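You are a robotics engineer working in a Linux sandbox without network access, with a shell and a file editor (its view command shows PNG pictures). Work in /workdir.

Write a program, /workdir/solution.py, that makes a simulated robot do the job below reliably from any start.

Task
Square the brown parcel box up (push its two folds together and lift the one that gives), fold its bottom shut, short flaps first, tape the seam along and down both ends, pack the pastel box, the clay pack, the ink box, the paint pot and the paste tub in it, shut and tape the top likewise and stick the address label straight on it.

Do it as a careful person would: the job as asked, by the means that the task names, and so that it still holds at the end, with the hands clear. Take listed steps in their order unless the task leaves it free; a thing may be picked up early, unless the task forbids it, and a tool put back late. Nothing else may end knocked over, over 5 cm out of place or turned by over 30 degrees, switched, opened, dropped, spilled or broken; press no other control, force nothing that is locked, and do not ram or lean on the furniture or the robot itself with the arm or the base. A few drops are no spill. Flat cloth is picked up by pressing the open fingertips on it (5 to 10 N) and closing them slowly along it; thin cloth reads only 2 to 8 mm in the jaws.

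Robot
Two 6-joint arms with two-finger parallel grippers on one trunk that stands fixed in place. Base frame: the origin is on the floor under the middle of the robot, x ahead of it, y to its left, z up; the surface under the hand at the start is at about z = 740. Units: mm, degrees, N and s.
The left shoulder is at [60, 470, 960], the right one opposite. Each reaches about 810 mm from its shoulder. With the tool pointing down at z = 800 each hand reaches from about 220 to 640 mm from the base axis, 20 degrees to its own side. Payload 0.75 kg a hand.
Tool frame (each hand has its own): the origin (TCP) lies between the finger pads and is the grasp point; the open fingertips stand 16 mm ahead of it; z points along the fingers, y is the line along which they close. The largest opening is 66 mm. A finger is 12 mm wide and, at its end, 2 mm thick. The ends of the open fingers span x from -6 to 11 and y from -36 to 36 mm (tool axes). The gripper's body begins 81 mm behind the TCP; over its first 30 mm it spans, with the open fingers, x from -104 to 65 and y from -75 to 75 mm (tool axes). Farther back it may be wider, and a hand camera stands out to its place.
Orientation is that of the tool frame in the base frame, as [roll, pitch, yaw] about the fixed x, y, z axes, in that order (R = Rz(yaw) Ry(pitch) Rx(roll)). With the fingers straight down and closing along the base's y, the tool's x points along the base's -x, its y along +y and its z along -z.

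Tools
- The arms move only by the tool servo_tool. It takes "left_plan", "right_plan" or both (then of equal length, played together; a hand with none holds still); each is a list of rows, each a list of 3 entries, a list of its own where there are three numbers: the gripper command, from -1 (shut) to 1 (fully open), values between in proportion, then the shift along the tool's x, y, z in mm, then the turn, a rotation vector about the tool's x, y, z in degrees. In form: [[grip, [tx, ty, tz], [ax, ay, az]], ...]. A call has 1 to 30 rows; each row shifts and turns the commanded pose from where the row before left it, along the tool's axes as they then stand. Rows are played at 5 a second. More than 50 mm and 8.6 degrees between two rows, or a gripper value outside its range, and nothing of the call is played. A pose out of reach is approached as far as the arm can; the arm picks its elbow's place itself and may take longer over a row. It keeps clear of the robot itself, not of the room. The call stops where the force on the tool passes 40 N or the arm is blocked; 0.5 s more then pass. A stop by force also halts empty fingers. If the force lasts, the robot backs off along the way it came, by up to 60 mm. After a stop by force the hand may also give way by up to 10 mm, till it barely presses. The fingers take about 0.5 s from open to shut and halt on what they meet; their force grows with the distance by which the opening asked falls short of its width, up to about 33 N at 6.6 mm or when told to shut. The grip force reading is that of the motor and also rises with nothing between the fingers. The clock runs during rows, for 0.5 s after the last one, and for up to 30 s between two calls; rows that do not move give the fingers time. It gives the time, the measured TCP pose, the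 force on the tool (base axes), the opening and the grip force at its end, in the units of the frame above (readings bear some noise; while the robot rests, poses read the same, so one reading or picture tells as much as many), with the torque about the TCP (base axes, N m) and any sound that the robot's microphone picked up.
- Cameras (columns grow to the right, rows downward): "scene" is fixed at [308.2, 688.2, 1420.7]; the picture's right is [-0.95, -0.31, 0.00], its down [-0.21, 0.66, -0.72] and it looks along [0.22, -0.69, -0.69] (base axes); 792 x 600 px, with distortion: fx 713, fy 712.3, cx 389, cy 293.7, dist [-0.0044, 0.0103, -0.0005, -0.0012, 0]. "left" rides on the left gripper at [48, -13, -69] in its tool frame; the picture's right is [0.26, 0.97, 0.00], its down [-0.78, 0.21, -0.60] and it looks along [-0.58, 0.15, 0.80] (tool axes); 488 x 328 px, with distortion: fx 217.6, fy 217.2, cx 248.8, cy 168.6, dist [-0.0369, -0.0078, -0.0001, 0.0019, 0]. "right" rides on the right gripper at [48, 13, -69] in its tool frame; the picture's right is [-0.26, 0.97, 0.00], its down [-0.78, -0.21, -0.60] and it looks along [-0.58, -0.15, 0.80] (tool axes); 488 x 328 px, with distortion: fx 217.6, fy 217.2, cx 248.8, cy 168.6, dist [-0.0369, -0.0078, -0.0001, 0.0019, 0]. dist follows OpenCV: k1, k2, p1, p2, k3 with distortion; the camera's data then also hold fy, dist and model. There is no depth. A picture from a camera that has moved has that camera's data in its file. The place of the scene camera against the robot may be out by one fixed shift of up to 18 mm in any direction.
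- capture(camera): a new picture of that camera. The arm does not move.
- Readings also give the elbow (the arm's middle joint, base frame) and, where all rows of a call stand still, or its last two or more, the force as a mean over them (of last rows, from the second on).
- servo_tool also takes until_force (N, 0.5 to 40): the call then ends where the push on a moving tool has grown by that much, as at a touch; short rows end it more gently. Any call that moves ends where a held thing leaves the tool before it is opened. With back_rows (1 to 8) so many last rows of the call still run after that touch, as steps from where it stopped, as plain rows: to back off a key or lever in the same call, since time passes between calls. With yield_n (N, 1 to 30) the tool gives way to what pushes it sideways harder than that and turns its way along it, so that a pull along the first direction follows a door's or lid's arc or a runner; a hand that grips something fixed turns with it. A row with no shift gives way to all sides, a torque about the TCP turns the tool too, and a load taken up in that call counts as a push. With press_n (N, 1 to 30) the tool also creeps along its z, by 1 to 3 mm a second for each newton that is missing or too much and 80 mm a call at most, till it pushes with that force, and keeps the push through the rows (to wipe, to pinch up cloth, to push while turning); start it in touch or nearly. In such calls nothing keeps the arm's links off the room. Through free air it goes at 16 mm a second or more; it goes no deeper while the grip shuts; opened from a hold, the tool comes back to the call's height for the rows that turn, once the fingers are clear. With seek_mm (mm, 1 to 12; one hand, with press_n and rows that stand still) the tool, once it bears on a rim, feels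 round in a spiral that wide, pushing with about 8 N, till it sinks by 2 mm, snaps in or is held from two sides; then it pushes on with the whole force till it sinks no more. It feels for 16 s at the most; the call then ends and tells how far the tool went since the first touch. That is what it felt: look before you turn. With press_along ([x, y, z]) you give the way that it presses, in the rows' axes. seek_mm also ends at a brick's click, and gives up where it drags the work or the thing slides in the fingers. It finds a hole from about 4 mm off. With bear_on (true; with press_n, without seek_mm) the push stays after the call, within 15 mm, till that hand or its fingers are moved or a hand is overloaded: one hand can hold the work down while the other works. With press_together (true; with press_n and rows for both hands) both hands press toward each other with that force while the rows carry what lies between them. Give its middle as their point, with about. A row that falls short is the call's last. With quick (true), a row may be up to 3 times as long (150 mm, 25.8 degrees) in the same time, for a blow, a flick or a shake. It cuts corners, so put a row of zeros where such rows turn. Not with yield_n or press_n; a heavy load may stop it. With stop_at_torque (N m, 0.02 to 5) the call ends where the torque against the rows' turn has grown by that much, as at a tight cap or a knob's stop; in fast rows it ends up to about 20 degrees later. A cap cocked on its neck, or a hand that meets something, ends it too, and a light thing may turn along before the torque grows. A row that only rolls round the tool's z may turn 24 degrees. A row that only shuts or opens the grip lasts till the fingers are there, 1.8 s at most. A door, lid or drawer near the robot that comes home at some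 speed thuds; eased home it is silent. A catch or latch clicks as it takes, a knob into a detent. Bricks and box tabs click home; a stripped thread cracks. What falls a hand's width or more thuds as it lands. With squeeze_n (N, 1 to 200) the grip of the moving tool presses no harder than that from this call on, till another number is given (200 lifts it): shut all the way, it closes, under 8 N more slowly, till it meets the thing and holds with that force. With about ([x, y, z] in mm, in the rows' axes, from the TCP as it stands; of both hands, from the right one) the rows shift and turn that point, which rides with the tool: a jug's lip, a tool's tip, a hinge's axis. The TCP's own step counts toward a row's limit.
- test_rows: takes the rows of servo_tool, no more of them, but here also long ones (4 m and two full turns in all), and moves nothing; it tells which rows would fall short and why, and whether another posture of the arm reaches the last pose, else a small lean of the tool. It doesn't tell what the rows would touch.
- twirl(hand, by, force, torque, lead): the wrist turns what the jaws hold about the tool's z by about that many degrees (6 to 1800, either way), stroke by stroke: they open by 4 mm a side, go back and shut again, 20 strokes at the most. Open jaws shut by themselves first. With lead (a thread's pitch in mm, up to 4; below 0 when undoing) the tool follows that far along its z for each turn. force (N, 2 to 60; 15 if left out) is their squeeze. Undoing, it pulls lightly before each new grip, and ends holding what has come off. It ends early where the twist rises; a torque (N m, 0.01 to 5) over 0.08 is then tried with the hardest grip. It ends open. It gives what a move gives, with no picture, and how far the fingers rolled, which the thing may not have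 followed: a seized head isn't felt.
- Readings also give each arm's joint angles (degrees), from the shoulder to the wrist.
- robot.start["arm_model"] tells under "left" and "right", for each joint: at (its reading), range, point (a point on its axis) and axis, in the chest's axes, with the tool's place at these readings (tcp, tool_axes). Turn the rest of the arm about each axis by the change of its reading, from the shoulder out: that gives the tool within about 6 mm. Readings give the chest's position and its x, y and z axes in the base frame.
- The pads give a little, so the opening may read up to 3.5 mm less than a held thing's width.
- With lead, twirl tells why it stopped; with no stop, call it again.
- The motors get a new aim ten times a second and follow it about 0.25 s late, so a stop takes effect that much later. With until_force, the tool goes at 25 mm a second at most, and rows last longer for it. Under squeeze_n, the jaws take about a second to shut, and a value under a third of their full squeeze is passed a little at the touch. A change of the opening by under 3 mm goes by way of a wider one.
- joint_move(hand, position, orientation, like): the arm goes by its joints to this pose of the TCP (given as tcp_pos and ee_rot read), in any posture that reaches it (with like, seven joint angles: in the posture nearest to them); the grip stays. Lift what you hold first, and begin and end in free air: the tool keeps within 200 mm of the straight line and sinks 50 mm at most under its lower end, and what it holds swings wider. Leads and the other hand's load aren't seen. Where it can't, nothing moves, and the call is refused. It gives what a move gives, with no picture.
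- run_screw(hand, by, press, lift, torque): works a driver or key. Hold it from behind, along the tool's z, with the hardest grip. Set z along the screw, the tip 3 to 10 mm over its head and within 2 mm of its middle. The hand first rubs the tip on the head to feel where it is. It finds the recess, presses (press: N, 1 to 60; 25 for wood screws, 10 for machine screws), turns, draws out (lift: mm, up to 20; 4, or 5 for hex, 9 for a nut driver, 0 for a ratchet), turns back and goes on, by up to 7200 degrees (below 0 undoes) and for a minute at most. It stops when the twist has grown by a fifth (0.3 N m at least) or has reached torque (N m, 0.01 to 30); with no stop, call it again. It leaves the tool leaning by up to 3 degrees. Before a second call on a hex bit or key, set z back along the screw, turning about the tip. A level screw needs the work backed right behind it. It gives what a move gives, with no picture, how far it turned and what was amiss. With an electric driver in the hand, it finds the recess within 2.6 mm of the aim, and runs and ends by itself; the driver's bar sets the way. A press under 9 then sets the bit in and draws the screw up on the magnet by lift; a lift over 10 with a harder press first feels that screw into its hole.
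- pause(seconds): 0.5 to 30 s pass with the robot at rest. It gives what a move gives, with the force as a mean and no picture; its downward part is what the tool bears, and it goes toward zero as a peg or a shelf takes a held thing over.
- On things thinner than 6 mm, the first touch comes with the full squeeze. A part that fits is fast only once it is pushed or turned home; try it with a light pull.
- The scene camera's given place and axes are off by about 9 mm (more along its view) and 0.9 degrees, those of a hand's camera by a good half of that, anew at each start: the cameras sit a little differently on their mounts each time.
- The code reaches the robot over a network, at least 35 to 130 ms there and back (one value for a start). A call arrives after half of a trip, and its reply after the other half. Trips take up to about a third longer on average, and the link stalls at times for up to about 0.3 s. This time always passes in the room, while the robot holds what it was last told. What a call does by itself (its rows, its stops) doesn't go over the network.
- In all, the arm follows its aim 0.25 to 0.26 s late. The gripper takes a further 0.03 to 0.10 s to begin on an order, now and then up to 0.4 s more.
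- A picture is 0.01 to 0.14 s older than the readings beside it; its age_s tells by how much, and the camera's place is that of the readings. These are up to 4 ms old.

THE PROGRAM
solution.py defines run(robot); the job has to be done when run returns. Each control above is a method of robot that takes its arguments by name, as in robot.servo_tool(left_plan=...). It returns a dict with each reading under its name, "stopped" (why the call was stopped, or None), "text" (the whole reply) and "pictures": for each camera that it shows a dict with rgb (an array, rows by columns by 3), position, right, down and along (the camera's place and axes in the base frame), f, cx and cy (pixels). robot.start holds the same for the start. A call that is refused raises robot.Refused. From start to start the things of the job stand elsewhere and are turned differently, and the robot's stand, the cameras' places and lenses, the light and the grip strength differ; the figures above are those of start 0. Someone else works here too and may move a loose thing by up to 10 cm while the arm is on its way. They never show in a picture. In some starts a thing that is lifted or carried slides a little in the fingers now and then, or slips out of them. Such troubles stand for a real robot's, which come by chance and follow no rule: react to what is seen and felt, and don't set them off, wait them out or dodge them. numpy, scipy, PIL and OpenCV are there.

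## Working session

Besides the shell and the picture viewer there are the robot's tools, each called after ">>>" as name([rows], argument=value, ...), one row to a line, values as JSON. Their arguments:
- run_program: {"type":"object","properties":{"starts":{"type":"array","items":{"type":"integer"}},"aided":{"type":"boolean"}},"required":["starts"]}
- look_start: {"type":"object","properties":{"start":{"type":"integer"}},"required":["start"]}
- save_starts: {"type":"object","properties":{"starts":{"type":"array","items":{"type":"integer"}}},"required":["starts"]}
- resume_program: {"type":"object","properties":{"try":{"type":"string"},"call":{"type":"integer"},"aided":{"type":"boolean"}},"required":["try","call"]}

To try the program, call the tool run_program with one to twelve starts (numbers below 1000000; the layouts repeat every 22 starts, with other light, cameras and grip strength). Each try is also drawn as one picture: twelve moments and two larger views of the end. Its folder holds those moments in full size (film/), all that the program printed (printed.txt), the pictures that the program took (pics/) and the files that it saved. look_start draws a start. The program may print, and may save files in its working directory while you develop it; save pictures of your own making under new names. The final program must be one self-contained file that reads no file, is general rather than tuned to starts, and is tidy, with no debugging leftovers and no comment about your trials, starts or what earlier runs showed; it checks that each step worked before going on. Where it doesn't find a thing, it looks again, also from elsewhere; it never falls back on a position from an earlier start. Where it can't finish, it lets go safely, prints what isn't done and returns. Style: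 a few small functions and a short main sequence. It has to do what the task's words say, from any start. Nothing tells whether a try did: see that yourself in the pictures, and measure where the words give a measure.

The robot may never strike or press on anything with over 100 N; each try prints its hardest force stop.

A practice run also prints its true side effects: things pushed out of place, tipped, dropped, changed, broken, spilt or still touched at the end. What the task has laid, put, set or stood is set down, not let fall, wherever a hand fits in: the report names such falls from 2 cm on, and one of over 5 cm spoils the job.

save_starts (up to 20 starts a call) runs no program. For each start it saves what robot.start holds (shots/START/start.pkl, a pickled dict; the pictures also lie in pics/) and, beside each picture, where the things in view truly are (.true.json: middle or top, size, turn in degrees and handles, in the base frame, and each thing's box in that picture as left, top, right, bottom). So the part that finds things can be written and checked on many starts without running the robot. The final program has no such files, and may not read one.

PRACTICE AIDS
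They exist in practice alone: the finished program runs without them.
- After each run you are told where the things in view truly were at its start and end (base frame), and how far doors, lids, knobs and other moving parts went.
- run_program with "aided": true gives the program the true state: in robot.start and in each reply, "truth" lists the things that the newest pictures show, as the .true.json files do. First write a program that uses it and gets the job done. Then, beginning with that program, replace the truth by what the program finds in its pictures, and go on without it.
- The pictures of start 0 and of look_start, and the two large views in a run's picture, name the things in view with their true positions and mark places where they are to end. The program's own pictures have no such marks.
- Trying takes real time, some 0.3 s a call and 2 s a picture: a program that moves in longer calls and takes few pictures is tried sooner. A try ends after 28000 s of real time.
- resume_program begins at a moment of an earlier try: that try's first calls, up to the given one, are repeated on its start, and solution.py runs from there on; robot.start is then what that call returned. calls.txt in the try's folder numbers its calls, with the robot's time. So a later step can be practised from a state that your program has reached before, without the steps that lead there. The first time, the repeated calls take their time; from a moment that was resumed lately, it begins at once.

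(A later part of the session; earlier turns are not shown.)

```bash
cd /workdir; cat src/a_base.py src/b_vision.py
```

```text
"""Square up a parcel box, tape its bottom, pack it, tape its top and label it."""
import math
from collections import namedtuple

import cv2
import numpy as np
from scipy.linalg import block_diag
from scipy.ndimage import map_coordinates
from scipy.spatial.transform import Rotation

TABLE = 740
X, Y, Z = np.eye(3)
NONE = np.zeros(3)
OPEN, SHUT = 1, -1
HANDS = ("left", "right")


class Trouble(Exception):
    """A step did not go as it should."""


# ---------------------------------------------------------------- geometry

def vec(*values):
    return np.array(values, float)


def unit(v):
    return np.asarray(v, float) / np.linalg.norm(v)


def cos(degrees):
    return math.cos(math.radians(degrees))


def sin(degrees):
    return math.sin(math.radians(degrees))


def heading(v):
    return math.degrees(math.atan2(v[1], v[0]))


def wrap(degrees):
    return (np.asarray(degrees) + 180) % 360 - 180


def turn(rotvec):
    return cv2.Rodrigues(np.radians(np.asarray(rotvec, float)))[0]


def rotvec(R):
    return Rotation.from_matrix(R).as_rotvec(degrees=True)


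def Rx(degrees):
    return turn(degrees * X)


def Ry(degrees):
    return turn(degrees * Y)


def Rz(degrees):
    return turn(degrees * Z)


def frame(z, x=None, y=None):
    """Axes with z as given and x or y as near as possible to the direction given."""
    z = unit(z)
    x = unit(np.cross(y, z) if x is None else x - z * np.dot(x, z))
    return np.array([x, np.cross(z, x), z]).T


DOWN = frame(-Z, y=Y)


class Place:
    """A spot and heading on the table; calling it turns local coordinates into base coordinates."""

    def __init__(self, x, y, yaw):
        self.pose, self.yaw = vec(x, y, yaw), yaw
        self.origin, self.R = vec(x, y, TABLE), Rz(yaw)
        self.u, self.v = self.R[:, 0], self.R[:, 1]

    def __call__(self, u, v, z):
        return self.origin + self.R @ vec(u, v, z)

    def local(self, point):
        return (point - self.origin) @ self.R

    def carry(self, groups):
        return [self.origin + np.asarray(points, float) @ self.R.T for points in groups]

    def near(self, pose, mm, degrees):
        return np.hypot(*(self.pose - pose)[:2]) < mm and abs(wrap(self.yaw - pose[2])) < degrees

    def lean(self, along, across, bracket):
        """Fingers down, the hand leaning toward +u and +v, its bracket at a heading from u."""
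        z = vec(-sin(along) / cos(along), -sin(across) / cos(across), -1)
        return self.R @ frame(z, x=-vec(cos(bracket), sin(bracket), 0))


# ---------------------------------------------------------------- arm model

SHOULDER = {"left": vec(60, 470, 960), "right": vec(60, -470, 960)}
SIDE = {"left": -1, "right": 1}
ELBOW, FOREARM, HAND, FINGERTIP, REACH = vec(59.55, 0, 300), 300, 199.8, 16, 602
LOWEST, HIGHEST = vec(-175, -104, 2, -175, 8, -175), vec(175, 70, 178, 175, 126, 175)
STIFFNESS = vec(60, 265, 227, 14, 37, 10)       # N m per radian
FRICTION = vec(.11, .28, .42, .2, .22, .2)      # degrees by which a joint trails its command


def links(hand, q):
    """Elbow, wrist, TCP, tool axes and the six joint axes at these joint angles."""
    side = SIDE[hand]
    R1 = Rz(side * q[0])
    R3 = R1 @ Ry(q[1] + q[2])
    R4 = R3 @ Rz(side * q[3])
    R6 = R4 @ Ry(q[4]) @ Rz(side * q[5])
    elbow = SHOULDER[hand] + R1 @ Ry(q[1]) @ ELBOW
    wrist = elbow + FOREARM * R3[:, 2]
    axes = np.array([side * Z, R1[:, 1], R1[:, 1], side * R3[:, 2], R4[:, 1], side * R6[:, 2]])
    return elbow, wrist, wrist + HAND * R6[:, 2], R6, axes


def forward(hand, q):
    return links(hand, q)[2:4]


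def stretch(hand, p, R):
    return np.linalg.norm(p - HAND * R[:, 2] - SHOULDER[hand])


def inverse(hand, p, R):
    wrist = p - HAND * R[:, 2] - SHOULDER[hand]
    upper, kink = np.linalg.norm(ELBOW), heading(ELBOW[::-2])
    bend = math.degrees(math.acos(np.clip((wrist @ wrist - upper ** 2 - FOREARM ** 2) / (2 * upper * FOREARM), -1, 1)))
    lift = heading((wrist[2], np.hypot(*wrist[:2]))) - heading((upper + FOREARM * cos(bend), FOREARM * sin(bend)))
    M = (Rz(heading(wrist)) @ Ry(lift + bend)).T @ R
    side = SIDE[hand]
    return vec(side * heading(wrist), lift - kink, bend + kink, side * heading(M[:, 2]),
               heading((M[2, 2], np.hypot(*M[:2, 2]))), side * heading((-M[2, 0], M[2, 1])))


def margin(hand, p, R):
    """Millimetres of reach or degrees of a joint's range that are left, whichever is less."""
    q = inverse(hand, p, R)
    return min(REACH - stretch(hand, p, R), (q - LOWEST).min(), (HIGHEST - q).min())


def within_reach(hand, p, R, spare=0):
    """The tool axes, leant toward the shoulder as far as it takes to reach p."""
    axis = np.cross(R[:, 2], p - SHOULDER[hand])
    for degrees in np.arange(0, 45, .5):
        leant = turn(degrees * unit(axis)) @ R
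        if stretch(hand, p, leant) <= REACH - spare:
            return leant
    raise Trouble(f"the {hand} hand cannot reach {np.round(p)}")


def jacobian(hand, q, point):
    """Shift of a point on the tool (mm) and turn of the tool (degrees) per degree of each joint."""
    elbow, wrist, _, _, axes = links(hand, q)
    pivots = np.array([SHOULDER[hand], SHOULDER[hand], elbow, wrist, wrist, wrist])
    return np.hstack([np.radians(np.cross(axes, point - pivots)), axes]).T


def joint_lead(hand, q, way):
    """Degrees by which the command must lead each joint to make up for friction and sag."""
    elbow, wrist, _, R, axes = links(hand, q)
    masses = ((wrist + 100 * R[:, 2], .9), ((elbow + wrist) / 2, .9), ((SHOULDER[hand] + elbow) / 2, .8))
    shoulder = sum(np.cross(at - SHOULDER[hand], -.00981 * kg * Z) for at, kg in masses) @ axes[1]
    forearm = np.cross(100 * R[:, 2], -.00883 * Z) @ axes[3]
    return (FRICTION + vec(0, .065 * abs(shoulder), 0, 0, 0, 0)) * way - vec(0, .13 * shoulder + .1, .33, .45 * forearm, 0, 0)


# ---------------------------------------------------------------- motion

# A way point: TCP, tool axes, gripper command and the force to push with. None keeps what was.
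To = namedtuple("To", "p R grip push", defaults=(None,) * 4)


def tip(p, R, grip=None, push=None):
    """The way point that puts the fingertips at p."""
    return To(p - FINGERTIP * R[:, 2], R, grip, push)


def together(*stages):
    """Stages that each give a way point for both hands, as each hand's way."""
    return {hand: [stage[hand] for stage in stages] for hand in HANDS}


class Arm:
    """Turns true way points into the rows that bring a soft, miscalibrated arm there."""

    def __init__(self, hand, read):
        self.hand, self.sent = hand, read
        self.aim = To(*read, OPEN, NONE)
        self.offsets, self.shift = np.zeros(6), NONE
        self.way, self.trim, self.sag = np.zeros(6), np.zeros(6), np.zeros(6)
        self.q = inverse(hand, *read)
        self.hold()

    def hold(self, contact=NONE, weight=0, centre=NONE):
        """Say where the held tool touches the work and where its weight hangs (tool axes)."""
        self.contact, self.weight, self.centre = contact, weight, centre

    def true(self, p, R):
        p, R = forward(self.hand, inverse(self.hand, p, R) + self.offsets)
        return p + self.shift, R

    def joints(self, p, R):
        return inverse(self.hand, p - self.shift, within_reach(self.hand, p - self.shift, R))

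    def row(self, to):
        q = self.joints(to.p, to.R)
        change = wrap(q - self.q)
        self.way = np.clip(self.way + change / .15, -1, 1)
        self.trim = self.trim * np.exp(-np.abs(change).max() / 25)
        torque = sum(jacobian(self.hand, q, to.p + to.R @ at)[:3].T @ force
                     for at, force in ((self.contact, to.push), (self.centre, self.weight * Z)))
        give = np.degrees(np.degrees(torque) / 1000 / STIFFNESS)
        p, R = forward(self.hand, q - self.offsets + joint_lead(self.hand, q, self.way) + self.trim + self.sag + give)
        p0, R0 = self.sent
        shift, spin = R0.T @ (p - p0), rotvec(R0.T @ R)
        share = 1 / max(1, np.linalg.norm(shift) / 49.5, np.linalg.norm(spin) / 8.5)
        self.sent, self.aim, self.q = (p0 + R0 @ shift * share, R0 @ turn(spin * share)), to, q
        return [float(to.grip), (shift * share).tolist(), (spin * share).tolist()]


def between(a, b, t):
    return To(a.p + (b.p - a.p) * t, a.R @ turn(rotvec(a.R.T @ b.R) * t), b.grip, a.push + (b.push - a.push) * t)


class Arms:
    """Both arms, moved in true coordinates."""

    def __init__(self, robot):
        self.robot, self.reply, self.heard = robot, robot.start, ""
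        self.arm = {hand: Arm(hand, self.read(hand)) for hand in HANDS}

    def read(self, hand):
        R = Rotation.from_euler("xyz", self.reply[hand + "_ee_rot"], degrees=True).as_matrix()
        return vec(*self.reply[hand + "_tcp_pos"]), R

    def pose(self, hand):
        return self.arm[hand].true(*self.read(hand))

    def fingertip(self, hand):
        p, R = self.pose(hand)
        return p + FINGERTIP * R[:, 2]

    def aim(self, hand):
        return self.arm[hand].aim

    def width(self, hand):
        return self.reply[hand + "_width"]

    def move(self, step=36, swing=6.5, squeeze=None, **ways):
        """Straight lines through each hand's way points, at most step mm and swing degrees a row."""
        ways = {hand: way if isinstance(way, list) else [way] for hand, way in ways.items()}
        now, points = {hand: self.aim(hand) for hand in ways}, {hand: [] for hand in ways}
        for leg in range(max(map(len, ways.values()))):
            goal = {hand: To(*(old if new is None else new for old, new in zip(now[hand], way[min(leg, len(way) - 1)])))
                    for hand, way in ways.items()}
            rows = max(max(np.linalg.norm(b.p - a.p) / step, np.linalg.norm(rotvec(a.R.T @ b.R)) / swing,
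                           np.linalg.norm(b.push - a.push) / 3, 1) for a, b in zip(now.values(), goal.values()))
            rows = math.ceil(rows - 1e-6)
            for hand in ways:
                points[hand] += [between(now[hand], goal[hand], (k + 1) / rows) for k in range(rows)]
            now = goal
        for first in range(0, max(map(len, points.values())), 30):
            self.play({hand: way[first:first + 30] for hand, way in points.items()}, squeeze)

    def play(self, points, squeeze):
        for hand, way in points.items():
            for to in way:
                self.arm[hand].joints(to.p, to.R)
        plans = {hand + "_plan": [self.arm[hand].row(to) for to in way] for hand, way in points.items()}
        self.reply = self.robot.servo_tool(**plans, **({"squeeze_n": squeeze} if squeeze else {}))
        self.heard += "".join(line for line in self.reply["text"].splitlines() if "heard" in line)
        if self.reply["stopped"] or "out of reach" in self.reply["text"]:
            for hand, arm in self.arm.items():
                arm.sent, arm.aim = self.read(hand), To(*self.pose(hand), arm.aim.grip, NONE)
            raise Trouble(self.reply["stopped"] or "a hand fell short")

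    def go(self, **goals):
        """Through free air, each joint turning evenly; how far the arm then lags teaches how it sags."""
        ends = {hand: (self.arm[hand].q, self.arm[hand].joints(to.p, to.R)) for hand, to in goals.items()}
        for rows in range(2, 120):
            paths = {hand: [forward(hand, q) for q in np.linspace(*qs, rows + 1)] for hand, qs in ends.items()}
            if all(np.abs(b - a).max() <= 12 * rows for a, b in ends.values()) and all(
                    np.linalg.norm(b[0] - a[0]) <= 42 and np.trace(a[1].T @ b[1]) >= 1 + 2 * cos(7.6)
                    for path in paths.values() for a, b in zip(path, path[1:])):
                break
        self.move(60, 9, **{hand: [To(p + self.arm[hand].shift, R, goals[hand].grip, NONE) for p, R in path[1:]]
                            for hand, path in paths.items()})
        for hand in goals:
            self.arm[hand].sag += .3 * np.clip(self.lag(hand), -1, 1)

    def lag(self, hand):
        return wrap(self.arm[hand].q - self.arm[hand].joints(*self.pose(hand)))

    def settle(self, *hands):
        """Trim away what is left between the aim and the reading."""
        for _ in range(2):
            off = [hand for hand in hands if np.linalg.norm(self.pose(hand)[0] - self.aim(hand).p) > 1.5]
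            if not off:
                return
            for hand in off:
                arm, error = self.arm[hand], self.lag(hand)
                error[np.abs(error) < .07] = 0
                arm.trim = arm.trim + np.clip(np.where(error * arm.way < np.abs(error) / 2, .6, 1) * error, -1.5, 1.5)
                arm.way = np.where(error != 0, np.sign(error), arm.way)
            self.move(**{hand: [To(), To()] for hand in off})

    def grip(self, hand, grip):
        self.move(**{hand: To(grip=grip)})

    def shove(self, hand, shift, **how):
        self.move(**{hand: To(self.aim(hand).p + shift, push=NONE)}, **how)

    def rest(self, seconds=.5):
        self.reply = self.robot.pause(seconds=seconds)


# ---------------------------------------------------------------- seeing

def ramp(value, low, high):
    return np.clip((value - low) / (high - low), 0, 1)


# How much a pixel is of a colour, from log(red / green), log(green / blue) and its relative brightness.
COLOURS = {
    "purple": lambda a, b, light: ramp(b, -.1, -.35) * ramp(a, 0, .15),
    "green": lambda a, b, light: ramp(a, -.15, -.45) * ramp(b, .12, .3),
    "red": lambda a, b, light: ramp(a - b, .1, .5) * ramp(a, .35, .6) * ramp(b, -.3, -.1),
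    "yellow": lambda a, b, light: ramp(b - a, .3, .6) * ramp(a, -.05, .1),
    "orange": lambda a, b, light: ramp(b, .5, .8) * ramp(a, .25, .4),
    "white": lambda a, b, light: ramp(a + b, .65, .4) * ramp(light, .5, .9),
    "black": lambda a, b, light: ramp(light, .42, .2),
}


def fingers(p, R, width, length=1):
    """The two fingers as wedges, length times 36 mm back from their tips."""
    tips = np.array([(x, y, FINGERTIP) for x in (7.5, -2) for y in (.4, 2.2)])
    roots = np.array([(x, y, -20) for x in (16, -12.3) for y in (2.7, 14.7)])
    wedge = np.vstack([tips, tips + length * (roots - tips)]) + width / 2 * Y
    return [p + wedge * (1, side, 1) @ R.T for side in (-1, 1)]


class View:
    """One undistorted picture, with the camera's place and maps of its edges."""

    def __init__(self, picture, camera):
        self.camera = camera
        self.f, self.c = vec(picture["f"], picture["fy"]), vec(picture["cx"], picture["cy"])
        K = np.array([[self.f[0], 0, self.c[0]], [0, self.f[1], self.c[1]], [0, 0, 1]])
        self.rgb = cv2.undistort(np.asarray(picture["rgb"]), K, vec(*picture["dist"]))
        self.eye = vec(*picture["position"])
        self.R = np.array([picture["right"], picture["down"], picture["along"]], float).T
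        self.fix = np.zeros(6)      # shift and turn from the camera's given place to its true one
        self.log = np.log(self.rgb.astype(np.float32) + 8)
        self.covered = np.ones(self.rgb.shape[:2], np.uint8)
        self.covered[4:-4, 4:-4] = 0
        self.maps = {}

    def local(self, points, fix=None):
        fix = self.fix if fix is None else fix
        return (points - self.eye - fix[:3]) @ turn(fix[3:]) @ self.R

    def pixels(self, local):
        return local[..., :2] / np.maximum(local[..., 2:], 5) * self.f + self.c

    def ground(self, pixel, z):
        ray = turn(self.fix[3:]) @ self.R @ np.append((pixel - self.c) / self.f, 1)
        eye = self.eye + self.fix[:3]
        return eye + ray * (z - eye[2]) / min(ray[2], -.05)

    def cover(self, pixels):
        hull = cv2.convexHull(np.clip(pixels, -3000, 3000).astype(np.int32))
        cv2.fillConvexPoly(self.covered, hull, 1)
        cv2.polylines(self.covered, [hull], True, 1, 10)

    def blobs(self, colour, z, centre, within):
        """Where the largest patches of a colour lie, if they are at height z."""
        patches = ((self.mask(colour) > .5) & (self.covered == 0)).astype(np.uint8)
        _, _, stats, middles = cv2.connectedComponentsWithStats(cv2.morphologyEx(patches, cv2.MORPH_CLOSE, np.ones((5, 5))))
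        spots = [self.ground(middles[k], z)[:2] for k in 1 + np.argsort(-stats[1:, 4]) if stats[k, 4] > 100]
        return [spot for spot in spots if np.hypot(*(spot - centre[:2])) < within][:3]

    def mask(self, colour):
        red, green, blue = cv2.split(cv2.GaussianBlur(self.log, (0, 0), .8))
        light = np.exp(np.maximum(red, np.maximum(green, blue)))
        return COLOURS[colour](red - green, green - blue, light / float(np.percentile(light[::4, ::4], 85))).astype(np.float32)

    def edges(self, colour):
        """Edge strength every 15 degrees: of a colour's border, or with no colour of any step or dark line."""
        if colour not in self.maps:
            grey, blind = cv2.transform(self.log, np.ones((1, 3)) / 3), self.covered > 0
            image = self.mask(colour) if colour else cv2.transform(self.log, np.array([[1 / 3] * 3, [2, 0, -2], [3, -3, 0]]))
            slopes = [cv2.Sobel(cv2.GaussianBlur(image, (0, 0), .7), -1, *way, scale=.33) for way in ((1, 0), (0, 1))]
            bends = [cv2.Sobel(cv2.GaussianBlur(grey, (0, 0), .7), -1, *way, scale=.8) for way in ((2, 0), (1, 1), (0, 2))]
            maps = []
            for angle in range(0, 180, 15):
                c, s = cos(angle), sin(angle)
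                line = np.zeros((11, 11), np.float32)
                line[tuple(np.rint(5 + np.outer((s, c), np.arange(-5, 6) / max(abs(s), abs(c)))).astype(int))] = 1 / 11
                edge = cv2.filter2D(cv2.addWeighted(slopes[0], -s, slopes[1], c, 0), -1, line)
                if not colour:
                    valley = cv2.filter2D(s * s * bends[0] - 2 * s * c * bends[1] + c * c * bends[2], -1, line)
                    edge = np.maximum(np.sqrt(cv2.transform(edge * edge, np.ones((1, 3)))), valley)
                maps.append(edge)
            if colour:
                maps, half = [np.maximum(side * edge, 0) for side in (1, -1) for edge in maps], .35
            else:
                maps, half = [np.maximum(edge - .6 * maps[k - 6], 0) for k, edge in enumerate(maps)], .09
                robot = (self.mask("black") > .1) & (self.log[..., 0] - self.log[..., 2] < .35)
                robot = cv2.morphologyEx(robot.astype(np.uint8), cv2.MORPH_OPEN, np.ones((9, 9)))
                blind |= cv2.dilate(robot, np.ones((9, 9))) > 0
            self.maps[colour] = np.array([edge / (edge + half) * ~blind for edge in maps]), blind
        return self.maps[colour]


# A model gives convex groups of points for some numbers; their outlines are what is matched.
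Model = namedtuple("Model", "groups colour chance good")
Match = namedtuple("Match", "x cov score quality seen")


def outline(view, groups, fix):
    """Weights that cut the visible outlines into short pieces: pieces = weights @ all points."""
    points, rows, first = view.local(np.vstack(groups), fix), [], 0
    pick = np.eye(len(points))
    for group in groups:
        own = np.arange(first, first + len(group))
        first += len(group)
        ring = own if len(own) <= 4 else own[cv2.convexHull(view.pixels(points[own]).astype(np.float32),
                                                            returnPoints=False).ravel()]
        for i, j in zip(ring, np.roll(ring, -1)[:len(ring) - (len(ring) == 2)]):
            size = .06 * np.linalg.norm(points[i] + points[j]) / 2
            cuts = np.linspace(0, 1, 1 + max(1, round(np.linalg.norm(points[i] - points[j]) / size)))[:, None]
            cuts = pick[i] * (1 - cuts) + pick[j] * cuts
            rows += zip(cuts, cuts[1:])
    weights = np.array(rows)
    middles = weights.mean(1) @ points
    keep = middles[:, 2] > 25
    for quad in (view.local(group, fix) for group in groups if len(group) == 4):
        a, b = quad[1] - quad[0], quad[3] - quad[0]
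        axes = np.linalg.inv([a, b, unit(np.cross(a, b))])
        eye, ends = -quad[0] @ axes, (middles - quad[0]) @ axes
        behind = ends[:, 2] * np.sign(eye[2]) < -2.5
        through = eye + (ends - eye) * (abs(eye[2]) / (abs(eye[2]) + np.abs(ends[:, 2:])))
        keep &= ~(behind & (np.abs(through[:, :2] - .5) < .505).all(1))
    return weights[keep]


def linearise(view, model, x, weights):
    """The pieces in the camera's axes, and how they move with the model's and the camera's numbers."""
    def pieces(x):
        return weights @ view.local(np.vstack(model.groups(*x[:-6])), x[-6:])
    base = pieces(x)
    return base, np.array([pieces(x + .05 * e) - base for e in np.eye(len(x))]) / .05


def directions(view, pieces, maps):
    along = np.diff(view.pixels(pieces), axis=1)[:, 0] + 1e-9
    bins = np.rint(np.degrees(np.arctan2(along[:, 1], along[:, 0])) / 15).astype(int) % len(maps)
    return bins, along[:, ::-1] * (-1, 1) / np.linalg.norm(along, axis=1)[:, None]


def cell(image, pixels):
    rows, columns = image.shape[-2:]
    pixels = np.rint(pixels).astype(np.int32)
    return np.clip(pixels[..., 1], 0, rows - 1), np.clip(pixels[..., 0], 0, columns - 1)


def polish(view, model, x, mean, cov):
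    """Draw the outline onto the nearest edges, weighed against what was known before."""
    maps, blind = view.edges(model.colour)
    known = np.linalg.inv(cov)
    for round_, radius in enumerate((8, 6, 4, 3, 2, 2)):
        if round_ % 3 == 0:
            weights = outline(view, model.groups(*x[:-6]), x[-6:])
            if len(weights) < 4:
                return Match(x, cov, -1, 0, 0)
        pieces, slopes = linearise(view, model, x, weights)
        bins, normals = directions(view, pieces, maps)
        middles, steps = view.pixels(pieces.mean(1)), np.arange(-radius, radius + .1, .5)
        J = ((view.pixels(pieces.mean(1) + .05 * slopes.mean(2)) - middles) * normals).sum(2).T / .05
        probe = middles[:, None] + steps[:, None] * normals[:, None]
        strength = map_coordinates(maps, [bins[:, None] + 0 * steps, probe[..., 1], probe[..., 0]], order=1)
        pull = strength ** 4 * np.exp(-1.5 * (steps / radius) ** 2) + 1e-9
        pull *= np.abs(steps - steps[pull.argmax(1), None]) <= 1.5
        offset, seen = pull @ steps / pull.sum(1), ~blind[cell(blind, middles)]
        trust = seen * ramp(strength.max(1), .15, .55) ** 2 / (1 + (2.5 * offset / radius) ** 2) / max(1.5, radius / 2) ** 2
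        information = known + J.T * trust @ J
        x = x + np.linalg.solve(information, J.T @ (trust * offset) + known @ (mean - x))
    on_edge = strength[seen][:, np.abs(steps) <= 1].max(1)
    score = (on_edge - model.chance).sum() - .1 * (x - mean) @ known @ (x - mean)
    return Match(x, np.linalg.inv(information), score, on_edge.sum() / max(seen.sum(), 1), seen.sum())


def match(view, model, means, cov):
    """The best fit of a model near any of the means (its own numbers, then the camera's six)."""
    maps, blind = view.edges(model.colour)
    wide = np.array([((cv2.blur(cv2.dilate(edge, np.ones((5, 5))), (5, 5)) - model.chance) * ~blind)[::2, ::2] for edge in maps])
    draws = np.random.default_rng(0).normal(size=(2000, len(cov))) * np.linspace(0, 1, 2000)[:, None] ** .2
    steps, starts = draws @ np.linalg.cholesky(cov).T, []
    for mean in means:
        weights = outline(view, model.groups(*mean[:-6]), mean[-6:])
        pieces, slopes = linearise(view, model, mean, weights[::1 + len(weights) // 110])
        middles = np.concatenate([view.pixels(pieces.mean(1) + np.tensordot(some, slopes.mean(2), 1)).astype(np.float32)
                                  for some in np.split(steps, 50)])
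        scores = wide[(directions(view, pieces, maps)[0], *cell(wide, middles / 2))].sum(1) - .1 * (draws ** 2).sum(1)
        for _ in range(4 if len(pieces) else 0):
            best = scores.argmax()
            starts.append((scores[best] * len(weights) / len(pieces), mean + steps[best], mean))
            scores[np.abs(middles[:, ::5] - middles[best, ::5]).mean((1, 2)) < 3] = -np.inf
    starts = sorted(starts, key=lambda start: -start[0])[:5]
    fits = [(polish(view, model, x, mean, cov), mean) for _, x, mean in starts]
    return max(fits, key=lambda fit: fit[0].score, default=(Match(means[0], cov, -1, 0, 0), means[0]))


# What is learnt about each arm (joint offsets, shift of its foot, shift and turn of its camera) and the scene camera.
ARM_DOUBT = (.5, .7, .7, 2, 2, 2, 7, 7, 7, 3, 3, 3, .35, .35, .35)
SLOTS = {"left": slice(0, 15), "right": slice(15, 30), "scene": slice(30, 36)}
PLAY = np.diag(vec(1, 1, 1, .25, .25, .25) ** 2)


class Eyes:
    """Finds things in pictures, and learns from each find where the arms and cameras truly are."""

    def __init__(self, arms):
        self.arms = arms
        self.state, self.cov = np.zeros(36), np.diag(vec(*ARM_DOUBT, *ARM_DOUBT, 12, 12, 12, .6, .6, .6) ** 2)
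        for hand in HANDS:
            p = vec(420, -SIDE[hand] * 120, 850)
            link = np.zeros((3, 36))
            link[:, SLOTS[hand]][:, :9] = np.hstack([jacobian(hand, inverse(hand, p, DOWN), p)[:3], np.eye(3)])
            self.cov = np.linalg.inv(np.linalg.inv(self.cov) + link.T @ link / 5 ** 2)

    def snap(self, camera, cover=True):
        view = View(self.arms.robot.capture(camera=camera)["pictures"][camera], camera)
        link = np.eye(6)
        if camera in HANDS:
            p, R = self.arms.read(camera)
            link = np.hstack([jacobian(camera, inverse(camera, p, R), view.eye), np.eye(6, 3), block_diag(R, R)])
            mount = block_diag(R, R) @ self.state[SLOTS[camera]][9:]
            for finger in fingers(p, R, self.arms.width(camera), 2.1) if cover else ():
                view.cover(view.pixels(view.local(finger, mount)))
        view.link = np.zeros((6, 36))
        view.link[:, SLOTS[camera]] = link
        view.fix, view.play = view.link @ self.state[:36], PLAY
        return view

    def learn_mount(self, hand):
        """Where the camera sits on the hand, from where it shows the open fingers."""
        view = self.snap(hand, cover=False)
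        view.link[:, SLOTS[hand]][:, :9] = 0
        view.play = PLAY / 100
        shape = fingers(*self.arms.read(hand), self.arms.width(hand))
        return self.fit(view, Model(lambda: shape, "black", .2, .36), [()], ()) is not None

    def believe(self, state, cov):
        self.state, self.cov = state.copy(), cov
        for hand, arm in self.arms.arm.items():
            arm.offsets, arm.shift = np.split(state[SLOTS[hand]][:9].copy(), [6])

    def forget(self, doubt=()):
        """Drop the thing last followed, and make room for another with this doubt."""
        self.state = np.append(self.state[:36], np.zeros(len(doubt)))
        self.cov = block_diag(self.cov[:36, :36], *np.square(doubt))

    def fit(self, view, model, guesses=None, doubt=None, least=12):
        """Find a model near one of the guesses, or with none the thing last found. Gives its numbers or None."""
        if guesses is not None:
            self.forget(doubt)
        count = len(self.state) - 36
        link = np.roll(block_diag(view.link, np.eye(count)), count, axis=0)
        cov = link @ self.cov @ link.T + block_diag(np.zeros((count, count)), view.play)
        means = [np.append(guess, view.link @ self.state[:36]) for guess in ([self.state[36:]] if guesses is None else guesses)]
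        if not means:
            return None
        found, mean = match(view, model, means, cov)
        self.last = found
        if found.quality < model.good or found.seen < least:
            return None
        gain = self.cov @ link.T @ np.linalg.inv(cov)
        self.state[36:] = mean[:-6]
        self.believe(self.state + gain @ (found.x - mean), self.cov - gain @ (cov - found.cov) @ gain.T)
        view.fix = found.x[-6:]
        return self.state[36:].copy()

    def locate(self, views, model, guesses, doubt, agree=2, least=12):
        """Find a model in at least so many of the views. Gives its numbers or None."""
        state, cov = self.state, self.cov
        for first in views[:len(views) - agree + 1]:
            if self.fit(first, model, guesses(first) if callable(guesses) else guesses, doubt, least) is not None:
                if 1 + sum(self.fit(view, model) is not None for view in views if view is not first) >= agree:
                    return self.state[36:].copy()
            self.believe(state, cov)
        return None
```

```bash
cd /workdir; cat src/c_models.py src/d_look.py src/e_box.py
```

```text
# ---------------------------------------------------------------- the things

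def cuboid(length, width, low, high, x=0, y=0):
    return np.array([(x + i * length / 2, y + j * width / 2, z) for i in (-1, 1) for j in (-1, 1) for z in (low, high)])


def drum(diameter, low, high, x=0, y=0):
    return np.array([(x + diameter / 2 * cos(a), y + diameter / 2 * sin(a), z)
                     for a in range(0, 360, 24) for z in (low, high)])


def on_table(*groups):
    return lambda *pose: Place(*pose).carry(groups)


def flat_lines(short=123, long=126, hinge=42, long_hinge=46, left=111, crease=-50, right=-270, rise=0):
    """Edges and creases of the flat box, from the middle of its lower long wall."""
    lines = [((-long, left, 6), (long, left, 6)), ((-long, right, 9), (long, right, 9)),
             ((-long, crease, 12 + rise), (long, crease, 12 + rise))]
    lines += [((side * x, left, 7), (side * x, crease, 12 + rise)) for side in (-1, 1) for x in (short, hinge)]
    return lines + [((side * x, crease, 12 + rise), (side * x, right, 11)) for side in (-1, 1) for x in (long, long_hinge)]


FLAT_BOX = Model(on_table(*flat_lines()), None, .25, .38)

ON_END = np.array([-Z, X, -Y]).T    # turns the lying box so that its bottom flaps point up


def tube(angle, low=-126, high=126):
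    """Walls and creases of the box about its middle, its walls meeting at this angle."""
    corners = [(i * 111.7 + k * 81.7 * cos(angle), k * 81.7 * sin(angle)) for i, k in ((1, 1), (-1, 1), (-1, -1), (1, -1))]
    groups = []
    for a, b, end in zip(corners, corners[1:] + corners[:1], (126, 122.5) * 2):
        groups.append([(*a, max(low, -end)), (*b, max(low, -end)), (*b, min(high, end)), (*a, min(high, end))])
        groups += [[(*a, z), (*b, z)] for z in (80 - end, end - 80) if low + 10 < z < high - 10]
    return [np.array(group) for group in groups]


def lying_middle(angle):
    return vec(0, -81.7 * cos(angle), 1.7 + 81.7 * sin(angle))


def lying(x, y, yaw, angle):
    return Place(x, y, yaw).carry([group @ ON_END + lying_middle(angle) for group in tube(angle)])


def standing(x, y, yaw, angle):
    return Place(x, y, yaw).carry([group + 126 * Z for group in tube(angle)])


def lid(z, *seams):
    """The shut flaps, and lines along them."""
    return [cuboid(226, 166, z, z)[[0, 2, 6, 4]], *([(-113, v, z), (113, v, z)] for v in seams)]


BOTTOM, TOP = 176, 95       # heights of the shut flaps: standing on its open top, and shut all round
LYING_BOX = Model(lying, None, .25, .38)
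STANDING_BOX = Model(standing, None, .25, .38)
UPTURNED_BOX = Model(on_table(*(126 * Z - group for group in tube(90, -48)), *lid(BOTTOM, -24, 24)), None, .25, .38)
OPEN_BOX = Model(on_table(*(group + 48 * Z for group in tube(90, -48))), None, .25, .38)
PARCEL = Model(on_table(*(group + 48 * Z for group in tube(90, -48, 46)), *lid(TOP, -24, 24)), None, .25, .38)

TRAY = 6    # height of the tray's floor
Good = namedtuple("Good", "name size model symmetry depth spot tool")


def good(name, colour, size, lid, depth, spot, tool):
    """Depth of the grip, spot in the box, and the tool's heading, pitch and roll there."""
    shape = drum(size[0], TRAY + size[2] - lid, TRAY + size[2]) if lid else cuboid(*size[:2], TRAY, TRAY + size[2])
    symmetry = 15 if lid else 90 if size[0] == size[1] else 180
    return Good(name, size, Model(on_table(shape), colour, .2, .4), symmetry, depth, spot, tool)


GOODS = (good("pastel box", "purple", (100, 52, 22), 0, 12, (48, -20), (126, 27, -3)),
         good("clay pack", "green", (85, 40, 28), 0, 14, (-56, -28), (47, 31, 4)),
         good("ink box", "black", (42, 42, 55), 0, 16, (-3, -49), (90, 20, 0)),
         good("paint pot", "red", (40, 40, 46), 12, 16, (-33, 46), (-87, 26, -3)),
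         good("paste tub", "yellow", (46, 46, 36), 12, 14, (28, 53), (-105, 30, 0)))

LABEL = Model(on_table(cuboid(114, 76, 75, 75.2)), "white", .2, .45)
GUN = Model(on_table(drum(72, 55.8, 56, 37, 10.3), cuboid(127, 20.5, 16.5, 41.5, -87.5, -17)), "red", .2, .45)


# ---------------------------------------------------------------- looking

class Worker(Arms):
    """The arms, the eyes and what is known of the job."""

    def __init__(self, robot):
        super().__init__(robot)
        self.box = self.angle = self.gun = None


def park(hand):
    return To(vec(320, -SIDE[hand] * 330, 1040), DOWN, OPEN)


def viewpoint(hand, eye, target, top):
    """The way point that puts the camera at eye, aimed at the target, with about this heading at the picture's top."""
    side = SIDE[hand]
    camera = frame(vec(-.58, -.15 * side, .8), x=vec(-.26 * side, .97, 0))
    for roll in sorted(range(-180, 180, 10), key=abs):
        R = frame(target - eye, y=-vec(cos(top), sin(top), 0)) @ Rz(roll) @ Rx(-10) @ camera.T
        p = eye - R @ vec(48, 13 * side, -69)
        if margin(hand, p, R) > 12:
            return To(p, R, OPEN)
    raise Trouble(f"the {hand} camera cannot look at {np.round(target)}")


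def look(bot, target, **spots):
    """Pictures of the target from spots given as x, y, z from it and the heading at the picture's top."""
    bot.go(**{hand: viewpoint(hand, target + spot[:3], target, spot[3]) for hand, spot in spots.items()})
    bot.rest()
    return [bot.eyes.snap(hand) for hand in spots]


def find(bot, name, model, guesses, doubt, target, rounds, agree=2):
    """Look from one round of spots after the other until enough pictures agree on where the thing is."""
    views = []
    for spots in rounds:
        views = look(bot, target, **spots) + views
        found = bot.eyes.locate(views, model, guesses, doubt, agree)
        if found is not None:
            return found
    raise Trouble(f"I cannot find the {name}")


def both(x, y, z, top):
    """A spot for the left camera and its mirror image for the right one."""
    return {"left": (x, y, z, top), "right": (x, -y, z, -top)}


FROM_ABOVE = (both(-30, 150, 330, -20), both(-110, 190, 290, -90), both(30, 140, 290, -50))
FROM_BESIDE = (both(-70, 220, 240, -70), both(10, 210, 260, -90), both(-120, 170, 260, -55))


def find_flat_box(bot, target):
    guesses = [(target[0], target[1] + y, yaw) for y in (20, 110) for yaw in range(-42, 43, 12)]
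    bot.box = Place(*find(bot, "flat box", FLAT_BOX, guesses, (35, 35, 5), target, FROM_ABOVE))


def find_tube(bot, model, angles):
    """Look again for the opened box, which should lie or stand about where it was left."""
    target, rounds = (bot.box(0, -60, 40), FROM_ABOVE) if model is LYING_BOX else (bot.box(0, 0, 160), FROM_BESIDE)
    guesses = [(*bot.box.pose, angle) for angle in angles]
    *pose, bot.angle = find(bot, "opened box", model, guesses, (16, 16, 5, 4), target, rounds)
    bot.box = Place(*pose)


def find_box(bot, model, height):
    """Look again for the squared box."""
    bot.box = Place(*find(bot, "box", model, [bot.box.pose], (16, 16, 5), bot.box(0, 0, height - 30), FROM_BESIDE))


def find_gun(bot):
    target = vec(500, -400, 770) if bot.gun is None else bot.gun(0, 0, 30)
    rounds = [{"right": spot} for spot in ((-40, 0, 290, 0), (-100, 60, 300, -30), (-20, -60, 280, 40))]

    def guesses(view):
        return [(*(hub - Rz(yaw)[:2, :2] @ (37, 10)), yaw)
                for hub in view.blobs("red", TABLE + 56, target, 230) for yaw in range(-45, 46, 15)]
    bot.gun = Place(*find(bot, "tape gun", GUN, guesses, (10, 10, 6), target, rounds, 1))


def survey(bot):
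    """find the box and the tape gun"""
    unlearnt = [hand for hand in HANDS if not bot.eyes.learn_mount(hand)]
    bot.go(left=park("left"), right=park("right"))
    find_gun(bot)
    target = vec(455, -100, TABLE)
    views = []
    for spots in FROM_ABOVE[1:]:
        views += look(bot, target, **spots)
        unlearnt = [hand for hand in unlearnt if not bot.eyes.learn_mount(hand)]
    find_flat_box(bot, target)
    for view in views:
        bot.eyes.fit(view, FLAT_BOX)
    bot.box = Place(*bot.eyes.state[36:])


# ---------------------------------------------------------------- opening the box

def corner(p, R, grip=None, push=None, side=1):
    """The way point that puts a corner of the shut fingertips at p."""
    return tip(p - 6 * side * R[:, 0], R, grip, push)


def make_room(bot):
    """slide the flat box to where both hands can work on it"""
    gun = bot.gun.pose
    goal = vec(465, np.clip(gun[1] + 385, -25, max(5, bot.box.pose[1]) + 10), -np.clip((505 - gun[0]) / 5, 0, 15))

    def fingertips(place, z, push=NONE):
        return {"left": tip(place(-60, 80, z), place.lean(-12, 18, 50), SHUT, push),
                "right": tip(place(-20, -200, z), place.lean(0, -8, 90), SHUT, push)}
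    for _ in range(3):
        box = bot.box
        if box.near(goal, 13, 5):
            return
        bot.go(**fingertips(box, 130))
        bot.move(**fingertips(box, 25))
        bot.move(step=8, **fingertips(box, 3, -6 * Z))
        path = [fingertips(Place(*pose), 3, -6 * Z) for pose in np.linspace(box.pose, goal, 5)[1:]]
        bot.move(step=10, swing=3, **together(*path))
        for _ in range(2):
            bot.move(step=6, **{hand: To(bot.aim(hand).p + (path[-1][hand].p - bot.pose(hand)[0]) * (.7, .7, 0)) for hand in HANDS})
        bot.move(step=10, **{hand: To(bot.pose(hand)[0] + 25 * Z, push=NONE) for hand in HANDS})
        bot.move(**fingertips(Place(*goal), 130))
        find_flat_box(bot, Place(*goal)(0, -80, 0))
    if not bot.box.near(goal, 30, 10):
        raise Trouble("the flat box does not slide")


def crack_open(bot):
    """Push the two folds together and lift the right one, which is the one that gives."""
    box, u = bot.box, -8
    left, right = box.lean(0, 10, 90), box.lean(0, -24, 90)
    bot.go(left=tip(box(u, 130, 130), left, SHUT), right=corner(box(u, -290, 130), right, SHUT))
    bot.move(left=tip(box(u, 127, 20), left), right=corner(box(u, -290, 20), right))
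    bot.settle(*HANDS)
    bot.move(step=4, left=tip(box(u, 127, -8), left), right=corner(box(u, -290, -4), right))
    low = box.local(bot.fingertip("right") + 6 * right[:, 0])[2] + 2.5
    bot.move(right=corner(box(u, -290, low + 2), right))
    bot.move(step=3, right=corner(box(u, -275, low), right))
    bot.settle("right")
    for angle, force in ((2, 7), (6, 11), (11, 10), (18, 6), (28, 3), (40, 1.5), (52, 1), (62, 1)):
        fold = box(u, -115 - 160 * cos(angle), low + 160 * (sin(angle) - sin(2)))
        bot.move(step=6, right=corner(fold, right, push=force * box.v), left=To(push=(1 - force) * box.v - force / 2 * Z))
    bot.move(step=12, right=[corner(box(u, -248, 113), right, push=NONE), corner(box(u, -290, 120), right)], left=To(push=NONE))
    bot.move(left=tip(box(u, 150, 150), left), right=corner(box(u, -290, 200), right))


def bend_over(bot):
    """Pin the lower wall by its flap and swing the other walls past upright, to break the creases in."""
    box, u = bot.box, -8
    steep, left, right = box.R @ Rz(-22) @ Ry(-36) @ DOWN, box.R @ Rz(-22) @ Ry(-48) @ DOWN, box.lean(0, -24, 90)

    def wall(angle, force=0):
        v, z = (-115 - 160 * cos(angle), 160 * sin(angle) - 17) if angle <= 80 else (
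            -110 - 140 * cos(angle) - 3.4 * sin(angle), 3.4 + 140 * sin(angle) - 3.4 * cos(angle))
        return corner(box(u, v, z), right, push=force * box.v, side=-1)
    bot.go(left=corner(box(-150, -30, 180), steep, SHUT), right=corner(box(u, -290, 160), right, SHUT, side=-1))
    bot.move(left=corner(box(-152, -55, 18), steep), right=corner(box(u, -282, 20), right, side=-1))
    bot.settle(*HANDS)
    bot.move(step=6, left=[corner(box(-135, -58, 11), left), corner(box(-115, -60, 9), left), corner(box(-113, -60, -6), left, push=-3 * Z)])
    bot.move(step=6, right=wall(13, 4))
    bot.move(step=10, right=[wall(*at) for at in ((25, 3), (40, 2), (60, 1.5), (80, 1), (100, 1), (112, 1), (124, 1))])
    bot.move(step=15, right=[wall(95), wall(60)])
    bot.move(step=20, right=corner(box(u, -260, 220), right, side=-1),
             left=[corner(box(-116, -60, 15), left, push=NONE), corner(box(-160, -40, 60), left), corner(box(-165, 20, 220), steep)])


def flap_grip(middle, Q, angle, hand, bend, grip=None, back=0):
    """A hand's grip on its long bottom flap, the box turned by Q from lying and the hand tilted outward by bend."""
    side = SIDE[hand]
    along, z = (-80, X) if hand == "left" else (0, Rz(10) @ X)
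    hinge = middle + Q @ vec(-46, -side * 80 * cos(angle), side * (80 * sin(angle) + 1.7))
    T = Q @ Ry(side * bend)
    return To(hinge + T @ (vec(-54, along, 0) - back * z), T @ frame(z, y=-Z), grip)


def pinch_flap(bot, hand):
    bot.grip(hand, SHUT)
    if not 1.2 < bot.width(hand) < 8:
        raise Trouble(f"the {hand} hand missed the flap")


def stand_up(bot):
    """Lift the lying box by its upper bottom flap and stand it on its top flaps."""
    box, angle = bot.box, bot.angle
    middle, place = box(*lying_middle(angle)), Place(425, -50, 0)

    def hold(middle, Q=box.R, bend=20, **how):
        return flap_grip(middle, Q, angle, "right", bend, **how)
    bot.go(left=park("left"), right=hold(middle + 50 * Z, grip=OPEN, back=55))
    bot.move(right=hold(middle - 20 * Z, back=55))
    bot.move(step=12, right=hold(middle - 18 * Z))
    bot.move(step=5, right=hold(middle - 8 * Z))
    pinch_flap(bot, "right")
    bot.move(right=hold(middle + vec(-10, 0, 50)))
    swing = rotvec(box.R.T @ ON_END)
    bot.move(swing=4, right=[hold(place(*at), box.R @ turn(swing * share))
                             for share, at in ((1 / 3, (35, -10, 185)), (2 / 3, (15, -10, 190)), (1, (5, 0, 160)))])
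    bot.move(step=5, right=hold(place(0, 0, 118), ON_END, 4))
    bot.grip("right", .6)
    bot.move(right=hold(place(0, 0, 126), ON_END, 4, back=80))
    bot.box = Place(410, -42, 0)


def shear(bot):
    """Take the box by both long bottom flaps, shear it well past square and set it down at the work place."""
    def hold(place, z, angle, hands=HANDS, **how):
        return {hand: flap_grip(place(0, 0, z), place.R @ ON_END, angle, hand, 6, **how) for hand in hands}
    box, angle, air = bot.box, bot.angle, Place(400, -20, 0)
    bot.go(**hold(box, 126, angle, grip=.6, back=90))
    bot.settle(*HANDS)
    bot.move(step=12, **hold(box, 121, angle))
    for hand in HANDS:
        pinch_flap(bot, hand)
    bot.move(step=15, **hold(box, 150, angle))
    path = [hold(air, 150, at) for at in (*np.linspace(angle, 148, 7), *np.linspace(148, 92, 6))]
    bot.move(step=15, **together(*path))
    bot.grip("left", .6)
    bot.move(left=[hold(air, 150, 92, back=75)["left"], To(vec(320, 200, 1050))])
    bot.box = Place(412, -55, -38)
    bot.move(swing=4, **hold(bot.box, 146, 90, ["right"]))
    bot.move(step=8, **hold(bot.box, 116, 90, ["right"]))
    bot.grip("right", .6)
    bot.move(**hold(bot.box, 146, 90, ["right"], back=60))


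def open_box(bot):
    """square the box up"""
    for _ in range(3):
        crack_open(bot)
        find_tube(bot, LYING_BOX, (3, 13, 25))
        if bot.angle > 7:
            break
    else:
        raise Trouble("neither fold gives")


def open_box2(bot):
    """square the box up"""
    for _ in range(3):
        bend_over(bot)
        find_tube(bot, LYING_BOX, (15, 35, 48, 58, 68))
        if bot.angle > 40:
            break
    else:
        raise Trouble("the box falls flat again")


def stand(bot):
    """stand the box on end"""
    stand_up(bot)
    find_tube(bot, STANDING_BOX, (60, 70, 80))


def square(bot):
    """shear"""
    shear(bot)
    find_tube(bot, STANDING_BOX, (75, 85))
```

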